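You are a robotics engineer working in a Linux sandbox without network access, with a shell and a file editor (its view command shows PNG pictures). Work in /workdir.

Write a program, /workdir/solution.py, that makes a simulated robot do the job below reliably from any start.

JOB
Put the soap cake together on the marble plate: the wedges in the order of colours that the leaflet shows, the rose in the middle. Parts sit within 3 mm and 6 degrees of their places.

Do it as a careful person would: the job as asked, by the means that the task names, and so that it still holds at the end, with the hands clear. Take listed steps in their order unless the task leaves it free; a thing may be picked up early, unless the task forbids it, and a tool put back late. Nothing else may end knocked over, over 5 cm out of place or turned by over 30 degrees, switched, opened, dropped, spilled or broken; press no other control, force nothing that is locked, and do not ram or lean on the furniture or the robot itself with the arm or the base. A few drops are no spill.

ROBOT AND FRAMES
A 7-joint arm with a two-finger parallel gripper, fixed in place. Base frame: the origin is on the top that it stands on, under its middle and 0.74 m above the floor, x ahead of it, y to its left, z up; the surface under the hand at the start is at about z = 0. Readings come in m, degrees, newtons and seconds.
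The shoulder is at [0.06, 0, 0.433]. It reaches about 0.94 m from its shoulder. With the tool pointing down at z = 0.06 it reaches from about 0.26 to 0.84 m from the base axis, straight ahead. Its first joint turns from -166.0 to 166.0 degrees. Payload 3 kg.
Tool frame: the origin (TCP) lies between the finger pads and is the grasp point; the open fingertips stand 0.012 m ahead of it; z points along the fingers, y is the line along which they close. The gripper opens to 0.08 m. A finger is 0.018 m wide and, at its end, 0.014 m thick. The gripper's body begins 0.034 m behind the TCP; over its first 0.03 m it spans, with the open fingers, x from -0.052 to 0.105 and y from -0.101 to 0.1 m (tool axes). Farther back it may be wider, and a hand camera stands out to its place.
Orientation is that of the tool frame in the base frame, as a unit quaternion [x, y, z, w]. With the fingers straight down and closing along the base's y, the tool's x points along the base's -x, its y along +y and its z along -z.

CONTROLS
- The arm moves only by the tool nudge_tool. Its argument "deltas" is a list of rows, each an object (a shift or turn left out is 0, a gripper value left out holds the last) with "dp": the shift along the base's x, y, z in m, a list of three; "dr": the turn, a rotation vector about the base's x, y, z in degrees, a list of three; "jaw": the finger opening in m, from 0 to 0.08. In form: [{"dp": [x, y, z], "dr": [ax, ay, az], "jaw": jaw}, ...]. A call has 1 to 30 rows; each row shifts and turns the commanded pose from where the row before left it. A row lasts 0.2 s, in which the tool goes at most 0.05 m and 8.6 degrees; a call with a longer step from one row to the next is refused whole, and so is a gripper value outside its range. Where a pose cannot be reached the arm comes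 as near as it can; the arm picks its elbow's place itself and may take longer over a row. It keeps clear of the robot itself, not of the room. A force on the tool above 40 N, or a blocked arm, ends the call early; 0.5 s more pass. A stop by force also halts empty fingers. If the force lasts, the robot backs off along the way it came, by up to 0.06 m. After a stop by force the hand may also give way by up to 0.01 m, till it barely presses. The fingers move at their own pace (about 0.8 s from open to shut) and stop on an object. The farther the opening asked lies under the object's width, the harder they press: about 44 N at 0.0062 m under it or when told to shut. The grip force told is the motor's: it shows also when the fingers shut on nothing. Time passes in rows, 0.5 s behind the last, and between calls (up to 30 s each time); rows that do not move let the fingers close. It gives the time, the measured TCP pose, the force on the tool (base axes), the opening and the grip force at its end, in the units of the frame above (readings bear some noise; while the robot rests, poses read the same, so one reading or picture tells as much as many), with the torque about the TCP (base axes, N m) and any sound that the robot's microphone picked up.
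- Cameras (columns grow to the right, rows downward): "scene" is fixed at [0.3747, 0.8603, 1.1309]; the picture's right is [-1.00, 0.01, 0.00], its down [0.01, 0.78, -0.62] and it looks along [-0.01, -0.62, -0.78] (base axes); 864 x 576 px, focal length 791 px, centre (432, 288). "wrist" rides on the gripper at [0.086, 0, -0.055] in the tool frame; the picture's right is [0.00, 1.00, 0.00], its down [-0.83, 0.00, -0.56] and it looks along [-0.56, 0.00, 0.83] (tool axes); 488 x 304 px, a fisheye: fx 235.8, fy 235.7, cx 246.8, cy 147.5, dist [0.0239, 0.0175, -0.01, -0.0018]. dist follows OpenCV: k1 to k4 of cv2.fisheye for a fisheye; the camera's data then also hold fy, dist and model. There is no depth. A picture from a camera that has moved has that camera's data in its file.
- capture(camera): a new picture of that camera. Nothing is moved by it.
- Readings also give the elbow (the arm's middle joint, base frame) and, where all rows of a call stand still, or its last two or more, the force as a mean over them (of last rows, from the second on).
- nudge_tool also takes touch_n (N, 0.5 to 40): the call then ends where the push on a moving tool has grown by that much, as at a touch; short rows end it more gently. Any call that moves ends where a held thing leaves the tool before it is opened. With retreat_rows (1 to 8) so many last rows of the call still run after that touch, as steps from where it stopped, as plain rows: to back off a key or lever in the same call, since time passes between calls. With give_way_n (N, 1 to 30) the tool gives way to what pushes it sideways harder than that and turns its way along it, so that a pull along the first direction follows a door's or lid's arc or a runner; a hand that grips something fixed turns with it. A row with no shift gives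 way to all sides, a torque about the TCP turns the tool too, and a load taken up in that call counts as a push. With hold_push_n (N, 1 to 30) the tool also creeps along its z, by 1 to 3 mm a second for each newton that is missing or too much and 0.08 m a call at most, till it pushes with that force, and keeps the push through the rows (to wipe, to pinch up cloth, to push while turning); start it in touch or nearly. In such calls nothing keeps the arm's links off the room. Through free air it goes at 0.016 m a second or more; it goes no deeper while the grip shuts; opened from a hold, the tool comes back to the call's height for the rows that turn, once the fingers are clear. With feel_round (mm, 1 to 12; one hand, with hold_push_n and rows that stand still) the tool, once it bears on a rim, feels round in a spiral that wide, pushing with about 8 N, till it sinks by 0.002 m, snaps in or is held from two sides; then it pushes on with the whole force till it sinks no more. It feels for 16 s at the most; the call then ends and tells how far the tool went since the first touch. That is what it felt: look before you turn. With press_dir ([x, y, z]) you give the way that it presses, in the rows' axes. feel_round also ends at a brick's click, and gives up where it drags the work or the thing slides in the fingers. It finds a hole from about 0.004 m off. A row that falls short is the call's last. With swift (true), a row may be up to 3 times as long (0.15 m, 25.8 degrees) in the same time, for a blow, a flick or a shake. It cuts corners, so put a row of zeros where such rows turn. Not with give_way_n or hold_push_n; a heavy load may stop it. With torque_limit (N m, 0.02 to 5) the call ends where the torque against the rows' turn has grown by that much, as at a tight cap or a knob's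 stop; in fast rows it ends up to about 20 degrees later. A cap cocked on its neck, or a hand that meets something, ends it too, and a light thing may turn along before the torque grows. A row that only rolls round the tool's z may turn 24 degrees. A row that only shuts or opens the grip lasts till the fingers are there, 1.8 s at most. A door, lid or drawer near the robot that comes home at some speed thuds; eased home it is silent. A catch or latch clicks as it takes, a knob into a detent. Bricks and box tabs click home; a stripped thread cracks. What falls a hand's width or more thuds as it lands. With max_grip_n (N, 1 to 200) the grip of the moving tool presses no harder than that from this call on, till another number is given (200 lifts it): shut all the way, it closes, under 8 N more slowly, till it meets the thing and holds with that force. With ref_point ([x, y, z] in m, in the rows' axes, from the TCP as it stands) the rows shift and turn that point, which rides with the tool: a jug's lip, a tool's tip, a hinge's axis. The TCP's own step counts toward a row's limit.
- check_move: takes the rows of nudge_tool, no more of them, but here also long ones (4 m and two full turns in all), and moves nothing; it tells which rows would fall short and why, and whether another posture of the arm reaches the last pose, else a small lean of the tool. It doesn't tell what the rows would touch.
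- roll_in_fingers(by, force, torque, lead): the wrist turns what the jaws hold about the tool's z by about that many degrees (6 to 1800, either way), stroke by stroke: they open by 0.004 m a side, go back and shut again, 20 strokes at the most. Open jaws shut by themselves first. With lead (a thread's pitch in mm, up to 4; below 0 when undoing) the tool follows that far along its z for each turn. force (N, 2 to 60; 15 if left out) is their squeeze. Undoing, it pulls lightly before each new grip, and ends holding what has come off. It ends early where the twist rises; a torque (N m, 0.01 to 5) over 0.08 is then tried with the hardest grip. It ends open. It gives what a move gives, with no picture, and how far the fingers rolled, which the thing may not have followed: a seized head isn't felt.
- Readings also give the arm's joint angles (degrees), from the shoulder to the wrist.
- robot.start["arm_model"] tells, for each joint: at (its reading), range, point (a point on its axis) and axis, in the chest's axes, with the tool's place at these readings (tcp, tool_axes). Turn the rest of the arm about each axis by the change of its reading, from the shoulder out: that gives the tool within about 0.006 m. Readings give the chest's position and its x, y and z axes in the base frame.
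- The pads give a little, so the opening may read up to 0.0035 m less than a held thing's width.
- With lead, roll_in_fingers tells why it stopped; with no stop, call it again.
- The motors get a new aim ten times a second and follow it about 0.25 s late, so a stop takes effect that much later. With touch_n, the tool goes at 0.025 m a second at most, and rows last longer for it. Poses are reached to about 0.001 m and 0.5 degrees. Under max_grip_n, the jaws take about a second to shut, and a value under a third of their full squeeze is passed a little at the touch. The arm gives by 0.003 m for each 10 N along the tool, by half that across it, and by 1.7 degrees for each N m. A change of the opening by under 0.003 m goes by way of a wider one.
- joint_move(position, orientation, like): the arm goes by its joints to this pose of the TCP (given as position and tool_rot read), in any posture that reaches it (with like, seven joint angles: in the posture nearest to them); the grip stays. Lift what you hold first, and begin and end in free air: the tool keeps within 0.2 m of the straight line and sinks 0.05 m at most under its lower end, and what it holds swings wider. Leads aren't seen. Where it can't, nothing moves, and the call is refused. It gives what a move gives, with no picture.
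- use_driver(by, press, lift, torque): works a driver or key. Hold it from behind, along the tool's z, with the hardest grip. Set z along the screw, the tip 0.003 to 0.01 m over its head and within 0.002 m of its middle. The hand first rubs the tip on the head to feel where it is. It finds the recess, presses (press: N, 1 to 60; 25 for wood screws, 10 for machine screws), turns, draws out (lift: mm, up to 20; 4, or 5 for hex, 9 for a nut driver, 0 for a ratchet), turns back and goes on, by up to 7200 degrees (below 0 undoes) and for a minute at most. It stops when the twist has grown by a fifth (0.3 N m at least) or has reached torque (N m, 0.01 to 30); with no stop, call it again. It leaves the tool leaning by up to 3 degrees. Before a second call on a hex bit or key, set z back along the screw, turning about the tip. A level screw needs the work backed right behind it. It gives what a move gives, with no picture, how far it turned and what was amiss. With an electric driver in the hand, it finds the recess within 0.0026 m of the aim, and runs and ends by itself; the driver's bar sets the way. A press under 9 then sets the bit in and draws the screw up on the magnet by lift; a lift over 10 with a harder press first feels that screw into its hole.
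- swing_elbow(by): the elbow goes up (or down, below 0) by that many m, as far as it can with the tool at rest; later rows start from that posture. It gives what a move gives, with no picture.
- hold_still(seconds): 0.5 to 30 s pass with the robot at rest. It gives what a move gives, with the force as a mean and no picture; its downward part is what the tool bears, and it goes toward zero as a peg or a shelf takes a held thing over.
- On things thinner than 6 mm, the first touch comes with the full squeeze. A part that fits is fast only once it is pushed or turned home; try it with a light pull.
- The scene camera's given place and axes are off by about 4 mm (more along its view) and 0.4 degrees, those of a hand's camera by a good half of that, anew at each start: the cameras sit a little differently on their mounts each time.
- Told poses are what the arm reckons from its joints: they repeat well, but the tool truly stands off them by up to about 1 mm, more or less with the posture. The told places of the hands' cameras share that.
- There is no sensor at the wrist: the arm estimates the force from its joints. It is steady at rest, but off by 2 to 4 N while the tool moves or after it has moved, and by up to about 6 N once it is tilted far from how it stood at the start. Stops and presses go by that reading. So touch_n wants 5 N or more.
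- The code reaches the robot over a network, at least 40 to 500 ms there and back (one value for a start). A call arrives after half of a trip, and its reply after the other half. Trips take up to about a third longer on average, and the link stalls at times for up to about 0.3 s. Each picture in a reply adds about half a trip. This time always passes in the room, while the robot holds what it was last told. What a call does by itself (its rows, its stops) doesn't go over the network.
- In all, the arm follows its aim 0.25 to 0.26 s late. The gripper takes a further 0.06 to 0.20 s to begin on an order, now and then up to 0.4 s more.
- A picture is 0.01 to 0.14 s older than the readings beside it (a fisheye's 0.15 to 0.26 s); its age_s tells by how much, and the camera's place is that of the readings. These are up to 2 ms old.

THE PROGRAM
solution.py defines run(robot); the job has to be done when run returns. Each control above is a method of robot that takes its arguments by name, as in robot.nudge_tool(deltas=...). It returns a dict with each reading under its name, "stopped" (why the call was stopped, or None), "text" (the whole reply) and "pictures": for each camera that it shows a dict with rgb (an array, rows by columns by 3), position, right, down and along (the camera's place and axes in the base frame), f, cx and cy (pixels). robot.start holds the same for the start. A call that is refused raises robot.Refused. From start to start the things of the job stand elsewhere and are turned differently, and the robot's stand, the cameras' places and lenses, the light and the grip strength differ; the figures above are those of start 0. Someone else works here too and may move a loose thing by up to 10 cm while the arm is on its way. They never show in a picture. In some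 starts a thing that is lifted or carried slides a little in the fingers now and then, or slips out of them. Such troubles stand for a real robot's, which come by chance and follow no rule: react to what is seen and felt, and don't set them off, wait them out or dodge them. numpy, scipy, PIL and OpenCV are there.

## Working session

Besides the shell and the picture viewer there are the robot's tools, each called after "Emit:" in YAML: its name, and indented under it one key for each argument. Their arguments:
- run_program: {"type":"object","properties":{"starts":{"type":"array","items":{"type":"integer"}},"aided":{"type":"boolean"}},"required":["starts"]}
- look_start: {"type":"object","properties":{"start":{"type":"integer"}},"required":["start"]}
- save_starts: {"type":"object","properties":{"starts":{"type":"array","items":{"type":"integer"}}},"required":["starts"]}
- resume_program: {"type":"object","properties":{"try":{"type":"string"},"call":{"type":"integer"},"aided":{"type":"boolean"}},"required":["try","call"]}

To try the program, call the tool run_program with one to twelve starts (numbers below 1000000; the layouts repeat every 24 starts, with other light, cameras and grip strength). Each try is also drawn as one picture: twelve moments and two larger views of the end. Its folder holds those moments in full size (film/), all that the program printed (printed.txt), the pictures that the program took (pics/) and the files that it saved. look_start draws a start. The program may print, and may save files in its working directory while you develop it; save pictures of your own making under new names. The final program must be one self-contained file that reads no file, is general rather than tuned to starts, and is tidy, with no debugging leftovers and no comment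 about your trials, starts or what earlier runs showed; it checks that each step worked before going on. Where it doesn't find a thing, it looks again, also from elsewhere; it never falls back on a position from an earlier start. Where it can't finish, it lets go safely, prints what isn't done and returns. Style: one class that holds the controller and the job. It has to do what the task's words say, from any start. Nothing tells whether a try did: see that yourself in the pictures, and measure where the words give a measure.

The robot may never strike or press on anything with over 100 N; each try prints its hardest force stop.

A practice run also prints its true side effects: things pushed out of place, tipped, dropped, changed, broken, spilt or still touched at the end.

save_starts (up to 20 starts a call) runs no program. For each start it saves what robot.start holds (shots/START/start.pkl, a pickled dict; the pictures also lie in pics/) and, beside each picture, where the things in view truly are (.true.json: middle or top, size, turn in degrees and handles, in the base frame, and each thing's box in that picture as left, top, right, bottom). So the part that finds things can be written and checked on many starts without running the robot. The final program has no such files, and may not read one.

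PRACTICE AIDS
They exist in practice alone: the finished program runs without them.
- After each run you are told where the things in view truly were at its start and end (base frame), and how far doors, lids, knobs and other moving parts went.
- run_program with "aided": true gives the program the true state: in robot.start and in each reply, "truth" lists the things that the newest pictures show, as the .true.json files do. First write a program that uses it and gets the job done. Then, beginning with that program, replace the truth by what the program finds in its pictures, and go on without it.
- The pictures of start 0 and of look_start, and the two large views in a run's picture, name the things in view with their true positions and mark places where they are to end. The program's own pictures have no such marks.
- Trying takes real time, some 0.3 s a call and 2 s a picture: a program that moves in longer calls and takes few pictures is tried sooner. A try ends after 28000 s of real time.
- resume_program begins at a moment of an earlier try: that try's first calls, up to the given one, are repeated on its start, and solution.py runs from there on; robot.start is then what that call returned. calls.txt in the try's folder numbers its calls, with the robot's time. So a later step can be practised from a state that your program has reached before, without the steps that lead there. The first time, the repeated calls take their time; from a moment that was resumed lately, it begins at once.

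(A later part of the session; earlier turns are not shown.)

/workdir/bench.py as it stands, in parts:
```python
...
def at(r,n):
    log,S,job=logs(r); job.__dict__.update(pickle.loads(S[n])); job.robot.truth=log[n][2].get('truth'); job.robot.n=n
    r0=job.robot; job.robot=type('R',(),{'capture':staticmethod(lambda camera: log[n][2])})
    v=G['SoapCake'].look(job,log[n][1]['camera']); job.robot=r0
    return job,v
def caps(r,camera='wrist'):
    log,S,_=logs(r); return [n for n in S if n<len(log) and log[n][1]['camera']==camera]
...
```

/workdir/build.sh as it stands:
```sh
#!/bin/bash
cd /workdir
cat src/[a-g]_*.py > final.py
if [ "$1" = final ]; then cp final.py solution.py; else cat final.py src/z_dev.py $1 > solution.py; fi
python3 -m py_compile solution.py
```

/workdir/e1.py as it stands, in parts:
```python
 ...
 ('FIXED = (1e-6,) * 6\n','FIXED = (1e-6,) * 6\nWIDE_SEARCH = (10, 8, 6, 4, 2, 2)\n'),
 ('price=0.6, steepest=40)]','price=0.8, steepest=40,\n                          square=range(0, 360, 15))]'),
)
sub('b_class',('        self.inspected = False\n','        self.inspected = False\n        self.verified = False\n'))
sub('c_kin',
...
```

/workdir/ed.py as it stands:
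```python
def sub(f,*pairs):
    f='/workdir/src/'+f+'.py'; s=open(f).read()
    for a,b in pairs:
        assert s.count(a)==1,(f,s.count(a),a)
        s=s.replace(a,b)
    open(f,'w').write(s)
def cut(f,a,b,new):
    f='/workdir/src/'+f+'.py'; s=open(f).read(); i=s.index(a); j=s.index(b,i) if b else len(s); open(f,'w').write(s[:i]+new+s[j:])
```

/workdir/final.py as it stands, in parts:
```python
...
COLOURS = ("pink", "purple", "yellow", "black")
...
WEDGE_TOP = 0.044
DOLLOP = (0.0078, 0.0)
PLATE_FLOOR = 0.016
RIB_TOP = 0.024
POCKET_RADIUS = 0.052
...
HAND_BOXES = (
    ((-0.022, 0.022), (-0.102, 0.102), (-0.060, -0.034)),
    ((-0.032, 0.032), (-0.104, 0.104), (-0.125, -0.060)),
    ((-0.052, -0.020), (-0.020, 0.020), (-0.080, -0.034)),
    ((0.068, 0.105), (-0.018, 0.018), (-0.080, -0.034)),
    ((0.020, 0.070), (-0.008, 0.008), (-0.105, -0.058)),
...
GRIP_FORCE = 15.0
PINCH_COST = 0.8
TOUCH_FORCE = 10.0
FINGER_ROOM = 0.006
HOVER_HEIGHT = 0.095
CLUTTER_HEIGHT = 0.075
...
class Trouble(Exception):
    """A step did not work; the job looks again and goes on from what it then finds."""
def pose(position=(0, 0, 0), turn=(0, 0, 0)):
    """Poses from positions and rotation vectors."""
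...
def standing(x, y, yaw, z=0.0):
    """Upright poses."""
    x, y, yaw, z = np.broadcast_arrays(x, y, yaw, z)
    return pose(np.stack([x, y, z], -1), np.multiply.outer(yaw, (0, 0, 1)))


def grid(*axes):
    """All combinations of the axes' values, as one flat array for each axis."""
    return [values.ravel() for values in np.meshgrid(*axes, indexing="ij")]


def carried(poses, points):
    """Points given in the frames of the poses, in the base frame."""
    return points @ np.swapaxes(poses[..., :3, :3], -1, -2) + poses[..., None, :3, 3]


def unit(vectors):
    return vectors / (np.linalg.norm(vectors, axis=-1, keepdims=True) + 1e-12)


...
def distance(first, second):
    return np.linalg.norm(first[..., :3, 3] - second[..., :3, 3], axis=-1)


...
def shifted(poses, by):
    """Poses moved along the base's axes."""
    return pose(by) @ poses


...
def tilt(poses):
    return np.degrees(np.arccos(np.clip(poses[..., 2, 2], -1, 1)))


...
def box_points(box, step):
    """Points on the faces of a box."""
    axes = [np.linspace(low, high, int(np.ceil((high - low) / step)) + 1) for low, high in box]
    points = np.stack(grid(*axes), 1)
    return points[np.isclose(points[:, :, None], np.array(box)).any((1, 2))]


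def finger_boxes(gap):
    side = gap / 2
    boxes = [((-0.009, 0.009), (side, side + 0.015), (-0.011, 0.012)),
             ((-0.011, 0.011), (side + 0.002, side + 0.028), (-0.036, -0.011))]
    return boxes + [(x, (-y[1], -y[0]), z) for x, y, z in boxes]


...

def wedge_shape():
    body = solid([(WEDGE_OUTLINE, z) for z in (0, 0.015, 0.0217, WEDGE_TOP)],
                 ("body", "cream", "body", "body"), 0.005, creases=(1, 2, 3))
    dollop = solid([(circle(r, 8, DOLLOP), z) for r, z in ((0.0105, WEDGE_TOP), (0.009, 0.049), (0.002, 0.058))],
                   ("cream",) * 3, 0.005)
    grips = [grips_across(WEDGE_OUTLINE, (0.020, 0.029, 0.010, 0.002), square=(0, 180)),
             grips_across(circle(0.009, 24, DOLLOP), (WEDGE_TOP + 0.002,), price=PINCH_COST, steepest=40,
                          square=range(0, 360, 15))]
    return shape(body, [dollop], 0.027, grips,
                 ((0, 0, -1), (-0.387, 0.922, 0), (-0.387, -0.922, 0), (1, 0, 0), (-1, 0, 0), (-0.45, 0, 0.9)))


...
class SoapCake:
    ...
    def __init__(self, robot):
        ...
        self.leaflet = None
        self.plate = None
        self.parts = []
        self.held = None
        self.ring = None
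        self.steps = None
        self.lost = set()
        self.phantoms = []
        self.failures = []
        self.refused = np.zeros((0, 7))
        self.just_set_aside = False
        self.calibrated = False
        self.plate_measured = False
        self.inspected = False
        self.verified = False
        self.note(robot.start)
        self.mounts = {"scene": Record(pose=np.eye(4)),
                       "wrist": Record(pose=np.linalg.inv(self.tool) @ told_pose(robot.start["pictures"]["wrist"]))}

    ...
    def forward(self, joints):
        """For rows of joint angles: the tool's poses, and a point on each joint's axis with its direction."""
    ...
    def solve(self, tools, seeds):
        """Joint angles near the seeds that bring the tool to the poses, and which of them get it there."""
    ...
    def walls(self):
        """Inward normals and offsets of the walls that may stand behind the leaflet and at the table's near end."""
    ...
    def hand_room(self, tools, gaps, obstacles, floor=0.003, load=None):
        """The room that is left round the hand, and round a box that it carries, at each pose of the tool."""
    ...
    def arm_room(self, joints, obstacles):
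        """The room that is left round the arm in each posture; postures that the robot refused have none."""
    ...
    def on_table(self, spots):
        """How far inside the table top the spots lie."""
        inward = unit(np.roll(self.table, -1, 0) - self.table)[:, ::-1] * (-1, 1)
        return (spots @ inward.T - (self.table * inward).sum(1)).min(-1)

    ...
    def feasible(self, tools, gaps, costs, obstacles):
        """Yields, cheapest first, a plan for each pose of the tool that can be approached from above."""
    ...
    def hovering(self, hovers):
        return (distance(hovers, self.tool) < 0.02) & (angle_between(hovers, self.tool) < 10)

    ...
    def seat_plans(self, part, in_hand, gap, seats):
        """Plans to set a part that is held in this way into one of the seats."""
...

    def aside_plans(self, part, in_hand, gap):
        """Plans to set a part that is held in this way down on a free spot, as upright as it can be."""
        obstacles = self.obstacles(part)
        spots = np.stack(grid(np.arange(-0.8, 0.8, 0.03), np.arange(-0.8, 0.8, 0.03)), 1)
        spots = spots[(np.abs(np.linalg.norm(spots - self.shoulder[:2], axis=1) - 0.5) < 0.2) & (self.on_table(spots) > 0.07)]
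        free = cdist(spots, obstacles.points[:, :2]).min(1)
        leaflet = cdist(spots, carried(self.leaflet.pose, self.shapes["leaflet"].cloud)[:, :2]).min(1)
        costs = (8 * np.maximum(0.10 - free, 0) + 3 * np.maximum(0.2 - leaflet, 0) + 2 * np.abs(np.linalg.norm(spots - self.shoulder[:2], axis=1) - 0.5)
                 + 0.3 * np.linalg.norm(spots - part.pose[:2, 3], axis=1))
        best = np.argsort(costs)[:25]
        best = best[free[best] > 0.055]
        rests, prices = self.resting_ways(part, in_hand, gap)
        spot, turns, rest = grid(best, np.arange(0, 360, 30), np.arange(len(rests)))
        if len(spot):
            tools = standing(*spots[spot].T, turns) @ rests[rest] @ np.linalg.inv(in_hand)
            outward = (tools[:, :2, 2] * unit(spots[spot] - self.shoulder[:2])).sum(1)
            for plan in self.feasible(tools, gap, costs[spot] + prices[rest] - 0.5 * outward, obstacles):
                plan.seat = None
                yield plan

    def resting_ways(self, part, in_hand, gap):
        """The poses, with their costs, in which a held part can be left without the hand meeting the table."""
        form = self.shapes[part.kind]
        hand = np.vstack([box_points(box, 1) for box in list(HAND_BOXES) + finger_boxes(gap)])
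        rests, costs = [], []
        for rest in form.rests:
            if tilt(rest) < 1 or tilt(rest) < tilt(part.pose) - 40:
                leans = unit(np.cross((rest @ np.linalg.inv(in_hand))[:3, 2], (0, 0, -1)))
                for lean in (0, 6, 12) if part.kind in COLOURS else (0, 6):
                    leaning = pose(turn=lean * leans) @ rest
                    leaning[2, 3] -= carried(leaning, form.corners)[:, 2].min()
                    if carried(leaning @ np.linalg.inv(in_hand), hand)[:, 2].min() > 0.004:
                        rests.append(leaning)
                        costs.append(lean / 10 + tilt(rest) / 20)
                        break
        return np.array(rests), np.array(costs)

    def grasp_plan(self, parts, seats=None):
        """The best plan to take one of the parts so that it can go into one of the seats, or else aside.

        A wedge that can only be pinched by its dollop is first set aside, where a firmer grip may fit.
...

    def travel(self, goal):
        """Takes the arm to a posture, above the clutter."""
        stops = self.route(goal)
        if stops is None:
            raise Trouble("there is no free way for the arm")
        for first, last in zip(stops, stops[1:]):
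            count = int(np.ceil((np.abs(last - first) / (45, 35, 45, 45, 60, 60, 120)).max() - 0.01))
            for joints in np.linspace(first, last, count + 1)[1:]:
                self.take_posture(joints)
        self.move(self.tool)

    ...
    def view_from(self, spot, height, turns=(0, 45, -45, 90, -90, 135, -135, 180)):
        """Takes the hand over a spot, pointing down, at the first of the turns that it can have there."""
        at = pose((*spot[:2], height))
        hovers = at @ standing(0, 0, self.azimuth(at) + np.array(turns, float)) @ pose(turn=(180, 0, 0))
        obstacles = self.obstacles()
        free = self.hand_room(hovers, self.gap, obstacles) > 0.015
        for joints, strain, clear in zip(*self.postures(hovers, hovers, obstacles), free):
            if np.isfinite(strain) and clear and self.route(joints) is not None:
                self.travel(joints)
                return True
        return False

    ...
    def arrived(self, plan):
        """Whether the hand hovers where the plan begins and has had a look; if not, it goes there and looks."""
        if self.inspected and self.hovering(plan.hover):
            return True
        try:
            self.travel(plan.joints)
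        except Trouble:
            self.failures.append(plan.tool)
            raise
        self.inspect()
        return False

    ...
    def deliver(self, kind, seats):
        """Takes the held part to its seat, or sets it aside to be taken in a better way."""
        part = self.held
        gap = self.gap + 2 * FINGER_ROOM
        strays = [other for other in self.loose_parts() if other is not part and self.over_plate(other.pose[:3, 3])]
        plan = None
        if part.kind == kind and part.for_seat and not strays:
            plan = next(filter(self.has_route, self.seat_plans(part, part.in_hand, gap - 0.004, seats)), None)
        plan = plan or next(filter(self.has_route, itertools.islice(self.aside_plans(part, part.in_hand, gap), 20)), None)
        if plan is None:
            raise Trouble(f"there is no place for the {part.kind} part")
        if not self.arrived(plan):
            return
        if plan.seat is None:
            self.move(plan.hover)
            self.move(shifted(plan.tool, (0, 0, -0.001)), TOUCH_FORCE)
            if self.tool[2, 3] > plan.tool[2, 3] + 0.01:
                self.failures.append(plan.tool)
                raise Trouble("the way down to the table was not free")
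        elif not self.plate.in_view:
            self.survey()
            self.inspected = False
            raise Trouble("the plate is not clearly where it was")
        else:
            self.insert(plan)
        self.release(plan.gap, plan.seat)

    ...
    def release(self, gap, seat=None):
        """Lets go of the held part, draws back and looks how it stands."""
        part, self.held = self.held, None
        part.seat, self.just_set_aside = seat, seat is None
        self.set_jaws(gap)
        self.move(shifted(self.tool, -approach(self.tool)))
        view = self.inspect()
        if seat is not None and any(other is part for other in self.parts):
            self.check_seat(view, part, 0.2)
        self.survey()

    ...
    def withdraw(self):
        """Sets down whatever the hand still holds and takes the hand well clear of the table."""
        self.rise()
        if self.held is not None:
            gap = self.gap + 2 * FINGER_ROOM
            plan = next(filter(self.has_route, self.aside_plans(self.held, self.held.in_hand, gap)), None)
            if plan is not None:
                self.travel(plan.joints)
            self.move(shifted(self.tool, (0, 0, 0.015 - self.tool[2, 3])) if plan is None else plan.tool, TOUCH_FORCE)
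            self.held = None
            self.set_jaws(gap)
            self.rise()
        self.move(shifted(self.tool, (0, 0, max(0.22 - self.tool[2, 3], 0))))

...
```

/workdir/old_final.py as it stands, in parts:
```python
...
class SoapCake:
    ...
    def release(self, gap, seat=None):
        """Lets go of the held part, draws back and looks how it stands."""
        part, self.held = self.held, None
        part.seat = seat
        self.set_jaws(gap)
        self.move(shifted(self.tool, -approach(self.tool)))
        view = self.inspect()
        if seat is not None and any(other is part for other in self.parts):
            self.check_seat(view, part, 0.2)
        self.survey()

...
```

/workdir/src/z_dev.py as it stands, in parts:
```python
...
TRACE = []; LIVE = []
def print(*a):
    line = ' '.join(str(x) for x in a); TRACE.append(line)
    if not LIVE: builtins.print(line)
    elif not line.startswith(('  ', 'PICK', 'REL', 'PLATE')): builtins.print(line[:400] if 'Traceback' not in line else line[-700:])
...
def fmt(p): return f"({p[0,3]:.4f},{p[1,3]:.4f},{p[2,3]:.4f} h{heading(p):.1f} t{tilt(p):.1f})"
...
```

```bash
cd /workdir && cat > /tmp/p.py <<'E'
from ed import *
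sub('a_head',
("PINCH_COST = 0.8\n","PINCH_OPENING = 0.04\n"),
("price=PINCH_COST, steepest=40,\n                          square=range(0, 360, 15))]","price=0.8, steepest=40,\n                          square=range(0, 360, 15)),\n             grips_along(DOLLOP, DOLLOP_TOP, price=0.5)]"),
("(0.009, 0.049), (0.002, 0.058))]","(0.009, 0.049), (0.002, DOLLOP_TOP))]"),
("DOLLOP = (0.0078, 0.0)\n","DOLLOP = (0.0078, 0.0)\nDOLLOP_TOP = 0.058\n"),
("def wedge_shape():",'''def grips_along(spot, height, price):
    """Ways to close the fingers on the foot and the tip of a part that lies, given like those across it."""
    turns, sides = grid(np.arange(0, 360, 7.5), (-90, 90))
    poses = standing(*spot, turns, height / 2) @ pose(turn=np.outer(sides, (1, 0, 0))) @ pose((0, 0, -0.003))
    return [poses] + [np.full(len(poses), value) for value in (height + 2 * FINGER_ROOM, price, False)]


def wedge_shape():'''))
sub('b_class',("        self.just_set_aside = False\n",""),("        self.failures = []\n","        self.asides = []\n        self.failures = []\n"))
cut('e_plan','    def aside_plans(',None,'''    def aside_plans(self, part, in_hand, gap):
        """Plans to set a part that is held in this way down on a fresh, free spot, as upright as it can be."""
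        obstacles = self.obstacles(part)
        spots = np.stack(grid(np.arange(-0.8, 0.8, 0.03), np.arange(-0.8, 0.8, 0.03)), 1)
        out = spots - self.shoulder[:2]
        awkward = np.abs(np.linalg.norm(out, axis=1) - 0.5)
        usable = (awkward < 0.2) & (self.on_table(spots) > 0.07)
        spots, out, awkward = spots[usable], out[usable], awkward[usable]
        away = cdist(spots, obstacles.points[:, :2])
        free = away.min(1)
        headroom = np.minimum(away[:, obstacles.points[:, 2] > HOVER_HEIGHT].min(1),
                              (spots @ obstacles.walls.T - obstacles.wall_offsets).min(1))
        costs = 2 * awkward + 8 * np.maximum(0.10 - free, 0) + 3 * np.maximum(0.2 - headroom, 0)
        costs += cdist(spots, [part.pose[:2, 3], self.plate.pose[:2, 3]]) @ (0.3, 0.4)
        costs += sum(np.linalg.norm(spots - used, axis=1) < 0.08 for used in self.asides)
        best = np.argsort(costs + 9 * (free < 0.055))[:25]
        rests, prices = self.resting_ways(part, in_hand, gap)
        spot, turns, rest = grid(best[free[best] > 0.055], np.arange(0, 360, 30), np.arange(len(rests)))
        if len(spot):
            tools = standing(*spots[spot].T, turns) @ rests[rest] @ np.linalg.inv(in_hand)
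            outward = (tools[:, :2, 2] * unit(out[spot])).sum(1)
            for plan in self.feasible(tools, gap, costs[spot] + prices[rest] - 0.5 * outward, obstacles):
                plan.seat, plan.place = None, rests[rest[plan.index]]
                yield plan

    def resting_ways(self, part, in_hand, gap):
        """The poses, with their costs, in which a held part can be left without the hand meeting the table.

        A part that is let go leaning a little falls on its foot.
        """
        form = self.shapes[part.kind]
        hand = np.vstack([box_points(box, 1) for box in list(HAND_BOXES) + finger_boxes(gap)])
        rests, costs = [], []
        for rank, rest in enumerate(form.rests):
            axis = unit(np.cross((rest @ np.linalg.inv(in_hand))[:3, 2], (0, 0, -1)))
            for lean in range(0, 25 if part.kind in COLOURS and rank == 0 else 9, 4):
                leaning = pose(turn=lean * axis) @ rest
                leaning[2, 3] -= carried(leaning, form.corners)[:, 2].min()
                if carried(leaning @ np.linalg.inv(in_hand), hand)[:, 2].min() > 0.005:
                    rests.append(leaning)
                    costs.append(lean / 20 + tilt(rest) / 20 + 0.4 * rank)
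                    break
        return np.array(rests), np.array(costs)

    def grasp_plans(self, part, seats):
        """Plans to take a part so that it can go into one of the seats or, without seats, aside.

        A wedge that can only be pinched by its dollop is first set aside, where a firmer grip may fit.
        Plans that leave a toppled part lying come last.
        """
        grips, gaps, costs, fitting = self.shapes[part.kind].grips
        tools = part.pose @ grips
        firm, toppled = gaps > PINCH_OPENING, tilt(part.pose) > 30
        if seats:
            usable = (tilt(tools) > 160) & fitting & (firm | bool(self.asides))
        else:
            usable = (tilt(tools) > 128) & (np.abs(tools[:, 2, 1]) < 0.3) & (firm | (not toppled))
        if not usable.any():
            return
        costs = costs + (180 - tilt(tools)) / 100 + 2 * np.abs(tools[:, 2, 1]) + toppled * (180 - tilt(grips)) / 80
        plans = self.feasible(tools[usable], gaps[usable], costs[usable], self.obstacles(part))
        makeshifts = []
        for plan in itertools.islice(plans, 60 if toppled else 150):
            plan.part, plan.for_seat = part, bool(seats)
            held = part, np.linalg.inv(plan.tool) @ part.pose, plan.gap
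            onward = next(self.seat_plans(*held, seats) if seats else self.aside_plans(*held), None)
            if onward is not None and tilt(onward.place) < 30:
                yield plan
            elif onward is not None and toppled:
                makeshifts.append(plan)
        yield from makeshifts

    def grasp_plan(self, parts, seats=None):
        """The best plan to take the nearest of the parts that can be taken."""
        parts = sorted(parts, key=lambda part: distance(part.pose, self.tool))
        return next(filter(None, (self.routed(self.grasp_plans(part, seats)) for part in parts)), None)

    def routed(self, plans):
        """The first of the best plans to whose beginning the arm finds a way, with the stops on that way."""
        for plan in itertools.islice(plans, 6):
            plan.stops = [self.joints] if self.hovering(plan.hover) else self.route(plan.joints)
            if plan.stops:
                return plan
        return None

    def route(self, goal):
        """Postures that lead from the present one to the goal, straight by the joints and clear of everything.

        Ways are grown at random, mostly upwards, from both ends until two of them can be joined.
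        """
        ends = np.array([self.joints, goal])
        tools = self.forward(ends)[0]
        obstacles = self.obstacles()
        load = None
        if self.held is not None:
            corners = carried(self.held.in_hand, self.shapes[self.held.kind].corners)
            load = np.column_stack([corners.min(0), corners.max(0)])

        def room(joints):
            hand = self.hand_room(self.forward(joints)[0], self.gap, obstacles, CLUTTER_HEIGHT, load)
            return np.minimum(hand, self.arm_room(joints, obstacles))

        needed = np.minimum(room(ends) - 0.003, 0.012)

        def clear(first, last):
            path = np.linspace(first, last, int(np.abs(last - first).max() / 2.5) + 2)
            away = cdist(self.forward(path)[0][:, :3, 3], tools[:, :3, 3])
            wanted = np.minimum((needed + 0.05 * away).min(1), 0.012)
            return all((room(path[some]) > wanted[some]).all() for some in (slice(1, None, 6), slice(None)))

        if clear(*ends):
            return list(ends)
        trees = [[ends[0]]], [[ends[1]]]
        for attempt in range(300):
            own, other = trees[attempt % 2], trees[1 - attempt % 2]
            way = own[0 if attempt < 20 else self.random.integers(len(own))]
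            rise = min(0.05 + 0.008 * attempt, 0.2) * self.random.normal((0, 0, 0.8), 0.6 * (attempt % 8 > 1))
            tool = shifted(self.forward(way[-1][None])[0], rise)
            tool[:, 2, 3] = np.minimum(tool[:, 2, 3], 0.55)
            stop = self.solve(tool, way[-1:])[0][0]
            if stop[3] < max(way[-1][3] + 1, 160) and clear(way[-1], stop):
                own.append(way + [stop])
                for rest in sorted(other, key=lambda rest: np.linalg.norm(rest[-1] - stop))[:3]:
                    if clear(stop, rest[-1]):
                        return (own[-1] + rest[::-1])[::-1 if attempt % 2 else 1]
        return None
''')
sub('f_move',('''    def travel(self, goal):
        """Takes the arm to a posture, above the clutter."""
        stops = self.route(goal)
        if stops is None:
            raise Trouble("there is no free way for the arm")
''','''    def travel(self, stops):
        """Takes the arm along a route."""
'''),
('''            if np.isfinite(strain) and clear and self.route(joints) is not None:
                self.travel(joints)
''','''            stops = np.isfinite(strain) and clear and self.route(joints)
            if stops:
                self.travel(stops)
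'''))
sub('g_job',("            self.travel(plan.joints)\n        except","            self.travel(plan.stops)\n        except"),
("            plan = next(filter(self.has_route, self.seat_plans(part, part.in_hand, gap - 0.004, seats)), None)\n        plan = plan or next(filter(self.has_route, itertools.islice(self.aside_plans(part, part.in_hand, gap), 20)), None)\n",
 "            plan = self.routed(self.seat_plans(part, part.in_hand, gap - 0.004, seats))\n        plan = plan or self.routed(self.aside_plans(part, part.in_hand, gap))\n"),
("        part.seat, self.just_set_aside = seat, seat is None\n","        part.seat = seat\n        self.asides = self.asides + [part.pose[:2, 3]] if seat is None else []\n"),
("""            plan = next(filter(self.has_route, self.aside_plans(self.held, self.held.in_hand, gap)), None)
            if plan is not None:
                self.travel(plan.joints)
""","""            plan = self.routed(self.aside_plans(self.held, self.held.in_hand, gap))
            if plan is not None:
                self.travel(plan.stops)
"""))
E
PYTHONPATH=/workdir python3 /tmp/p.py; ./build.sh; grep -n "has_route\|just_set" final.py; cat > t33.py <<'E'
from bench import *
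import time
r='021_start25'; n=[n for n in caps(r) if n>122][0]; job,v=at(r,n); part=job.held
for p in job.seat_plans(part,part.in_hand,0.056,[7]):
    t=time.time(); print(p.joints.round(),[len(job.route(p.joints) or []) for _ in range(10)],time.time()-t)
job,v=at(r,[n for n in caps(r) if n>100][0]); part=job.held; p=next(job.aside_plans(part,part.in_hand,0.06)); print(fmt(p.tool))
for r,n in (('020_start28',57),('020_start28',110),('020_start32',48),('020_start32',138),('018_start34',35)):
    n=[k for k in caps(r) if k>n][0]; job,v=at(r,n); job.asides=[]; part=[p for p in job.parts if tilt(p.pose)>30][0]; t=time.time()
    pl=job.grasp_plan([part]); print(r,n,fmt(part.pose),f'{time.time()-t:.1f}s',end=' ')
    if pl is None: print('NONE'); continue
    ih=np.linalg.inv(pl.tool)@part.pose; on=next(job.aside_plans(part,ih,pl.gap))
    print('pick tilt',round(180-tilt(pl.tool)),'gap',round(pl.gap,3),np.round(np.linalg.inv(ih)[:3,3]*1e3),'place tilt',round(tilt(on.place)),'hand',round(180-tilt(on.tool)),on.joints.round())
E
python3 t33.py
```

```text
[ -17.   30.   24.  130.  -30.   25. -189.] [0, 0, 0, 5, 7, 0, 6, 0, 6, 0] 52.63997149467468
(0.6404,-0.0501,0.0357 h0.2 t149.9)Traceback (most recent call last):
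  File "/workdir/t33.py", line 9, in <module>
    pl=job.grasp_plan([part]); print(r,n,fmt(part.pose),f'{time.time()-t:.1f}s',end=' ')
                               ~~~~~^^^^^^^^^^^^^^^^^^^^^^^^^^^^^^^^^^^^^^^^^^^^^^^^^^^^
TypeError: print() got an unexpected keyword argument 'end'
```

```bash
cd /workdir && sed -i 's/^def print(\*a):/def print(*a, **k):/; s/if not LIVE: builtins.print(line)/if not LIVE: builtins.print(line, **k)/' src/z_dev.py && ./build.sh && cat > t34.py <<'E'
from bench import *
np.set_printoptions(linewidth=200,suppress=True)
r='021_start25'; n=[n for n in caps(r) if n>122][0]; job,v=at(r,n); part=job.held; ob=job.obstacles()
goal=next(job.seat_plans(part,part.in_hand,0.056,[7])).joints
t=np.array([shifted(job.tool,(0,0,z)) for z in np.arange(0,0.41,0.05)])
q,ok=job.solve(t,np.tile(job.joints,(len(t),1))); print(q.round()[::2]); print(job.arm_room(q,ob).round(3)); print(job.hand_room(t,job.gap,ob,CLUTTER_HEIGHT).round(3))
g=job.forward(goal[None])[0][0]; q2,_=job.solve(np.array([shifted(g,(0,0,z)) for z in np.arange(0,0.41,0.05)]),np.tile(goal,(len(t),1)))
for k in (3,5,7):
    p=np.linspace(q[k],q2[k],12); T=job.forward(p)[0]; print(k,job.arm_room(p,ob).round(3),job.hand_room(T,job.gap,ob,CLUTTER_HEIGHT).round(3),T[:,1,3].round(2),sep='\n')
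E
sed -i 's/,sep=.\\n.)/)/' t34.py; python3 t34.py; sed -i '/^for p in job.seat_plans/,+1d' t33.py; python3 t33.py
```

```text
[[  77.   24.   28.  149.  -49.   14. -180.]
 [  27.    7.   85.  155.  -15.   25. -205.]
 [ -21.   21.  134.  152.  -21.   45. -200.]
 [ 143.  -27.  -26.  144.  -13.   61. -205.]
 [ 143.  -30.  -23.  132.  -12.   76. -205.]]
[ 0.028  0.007 -0.016 -0.014 -0.01  -0.021 -0.02  -0.021 -0.021]
[0.009 0.009 0.009 0.009 0.009 0.009 0.009 0.009 0.009]
3 [-0.014  0.03   0.007 -0.005 -0.003  0.011  0.029  0.06   0.103  0.129  0.129  0.129] [ 0.009 -0.018 -0.032 -0.052 -0.056 -0.044 -0.017  0.021  0.047  0.141  0.199  0.205] [0.37 0.4  0.43 0.44 0.44 0.43 0.4  0.36 0.31 0.25 0.18 0.1 ]
5 [-0.021  0.029  0.005 -0.007 -0.006  0.009  0.029  0.06   0.103  0.129  0.129  0.129] [ 0.009 -0.018 -0.033 -0.052 -0.056 -0.045 -0.017  0.021  0.074  0.141  0.221  0.294] [0.37 0.4  0.43 0.44 0.44 0.42 0.4  0.36 0.31 0.25 0.18 0.1 ]
7 [-0.021  0.026  0.006 -0.006 -0.004  0.011  0.03   0.061  0.104  0.129  0.129  0.129] [ 0.009 -0.018 -0.033 -0.052 -0.056 -0.044 -0.016  0.022  0.075  0.142  0.222  0.294] [0.37 0.4  0.43 0.44 0.44 0.42 0.4  0.36 0.31 0.25 0.17 0.1 ]
(0.6404,-0.0501,0.0357 h0.2 t149.9)
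020_start28 58 (0.2184,0.0597,0.0176 h74.9 t90.0) 1.4s pick tilt 21 gap 0.064 [ 2. -8. 15.] place tilt 94 hand 17 [ 61.  32.  31. 144.   6.   1. -93.]
020_start28 113 (0.2187,0.0818,0.0180 h-94.0 t90.0) 4.3s pick tilt 10 gap 0.067 [ 0. -0. 13.] place tilt 94 hand 6 [ 29.  21. -17. 157.  -2.   3.  98.]
020_start32 49 (0.5148,-0.0716,0.0176 h131.5 t90.0) 4.4s pick tilt 0 gap 0.07 [ 9. -3. 29.] place tilt 90 hand 0 [ 49.  29.  -9. 135.  15.  17.   4.]
020_start32 139 (0.5054,-0.1117,0.0240 h127.0 t90.0) 16.4s pick tilt 0 gap 0.066 [12.  0. 19.] place tilt 90 hand 0 [-11.  19.  -0. 153.   1.   8. -42.]
018_start34 36 (0.6939,-0.2122,0.0175 h-136.1 t90.0) 0.8s pick tilt 10 gap 0.067 [ 0. -0. 31.] place tilt 20 hand 60 [ -54.   27.   16.  147. -132.   61.  -11.]
```

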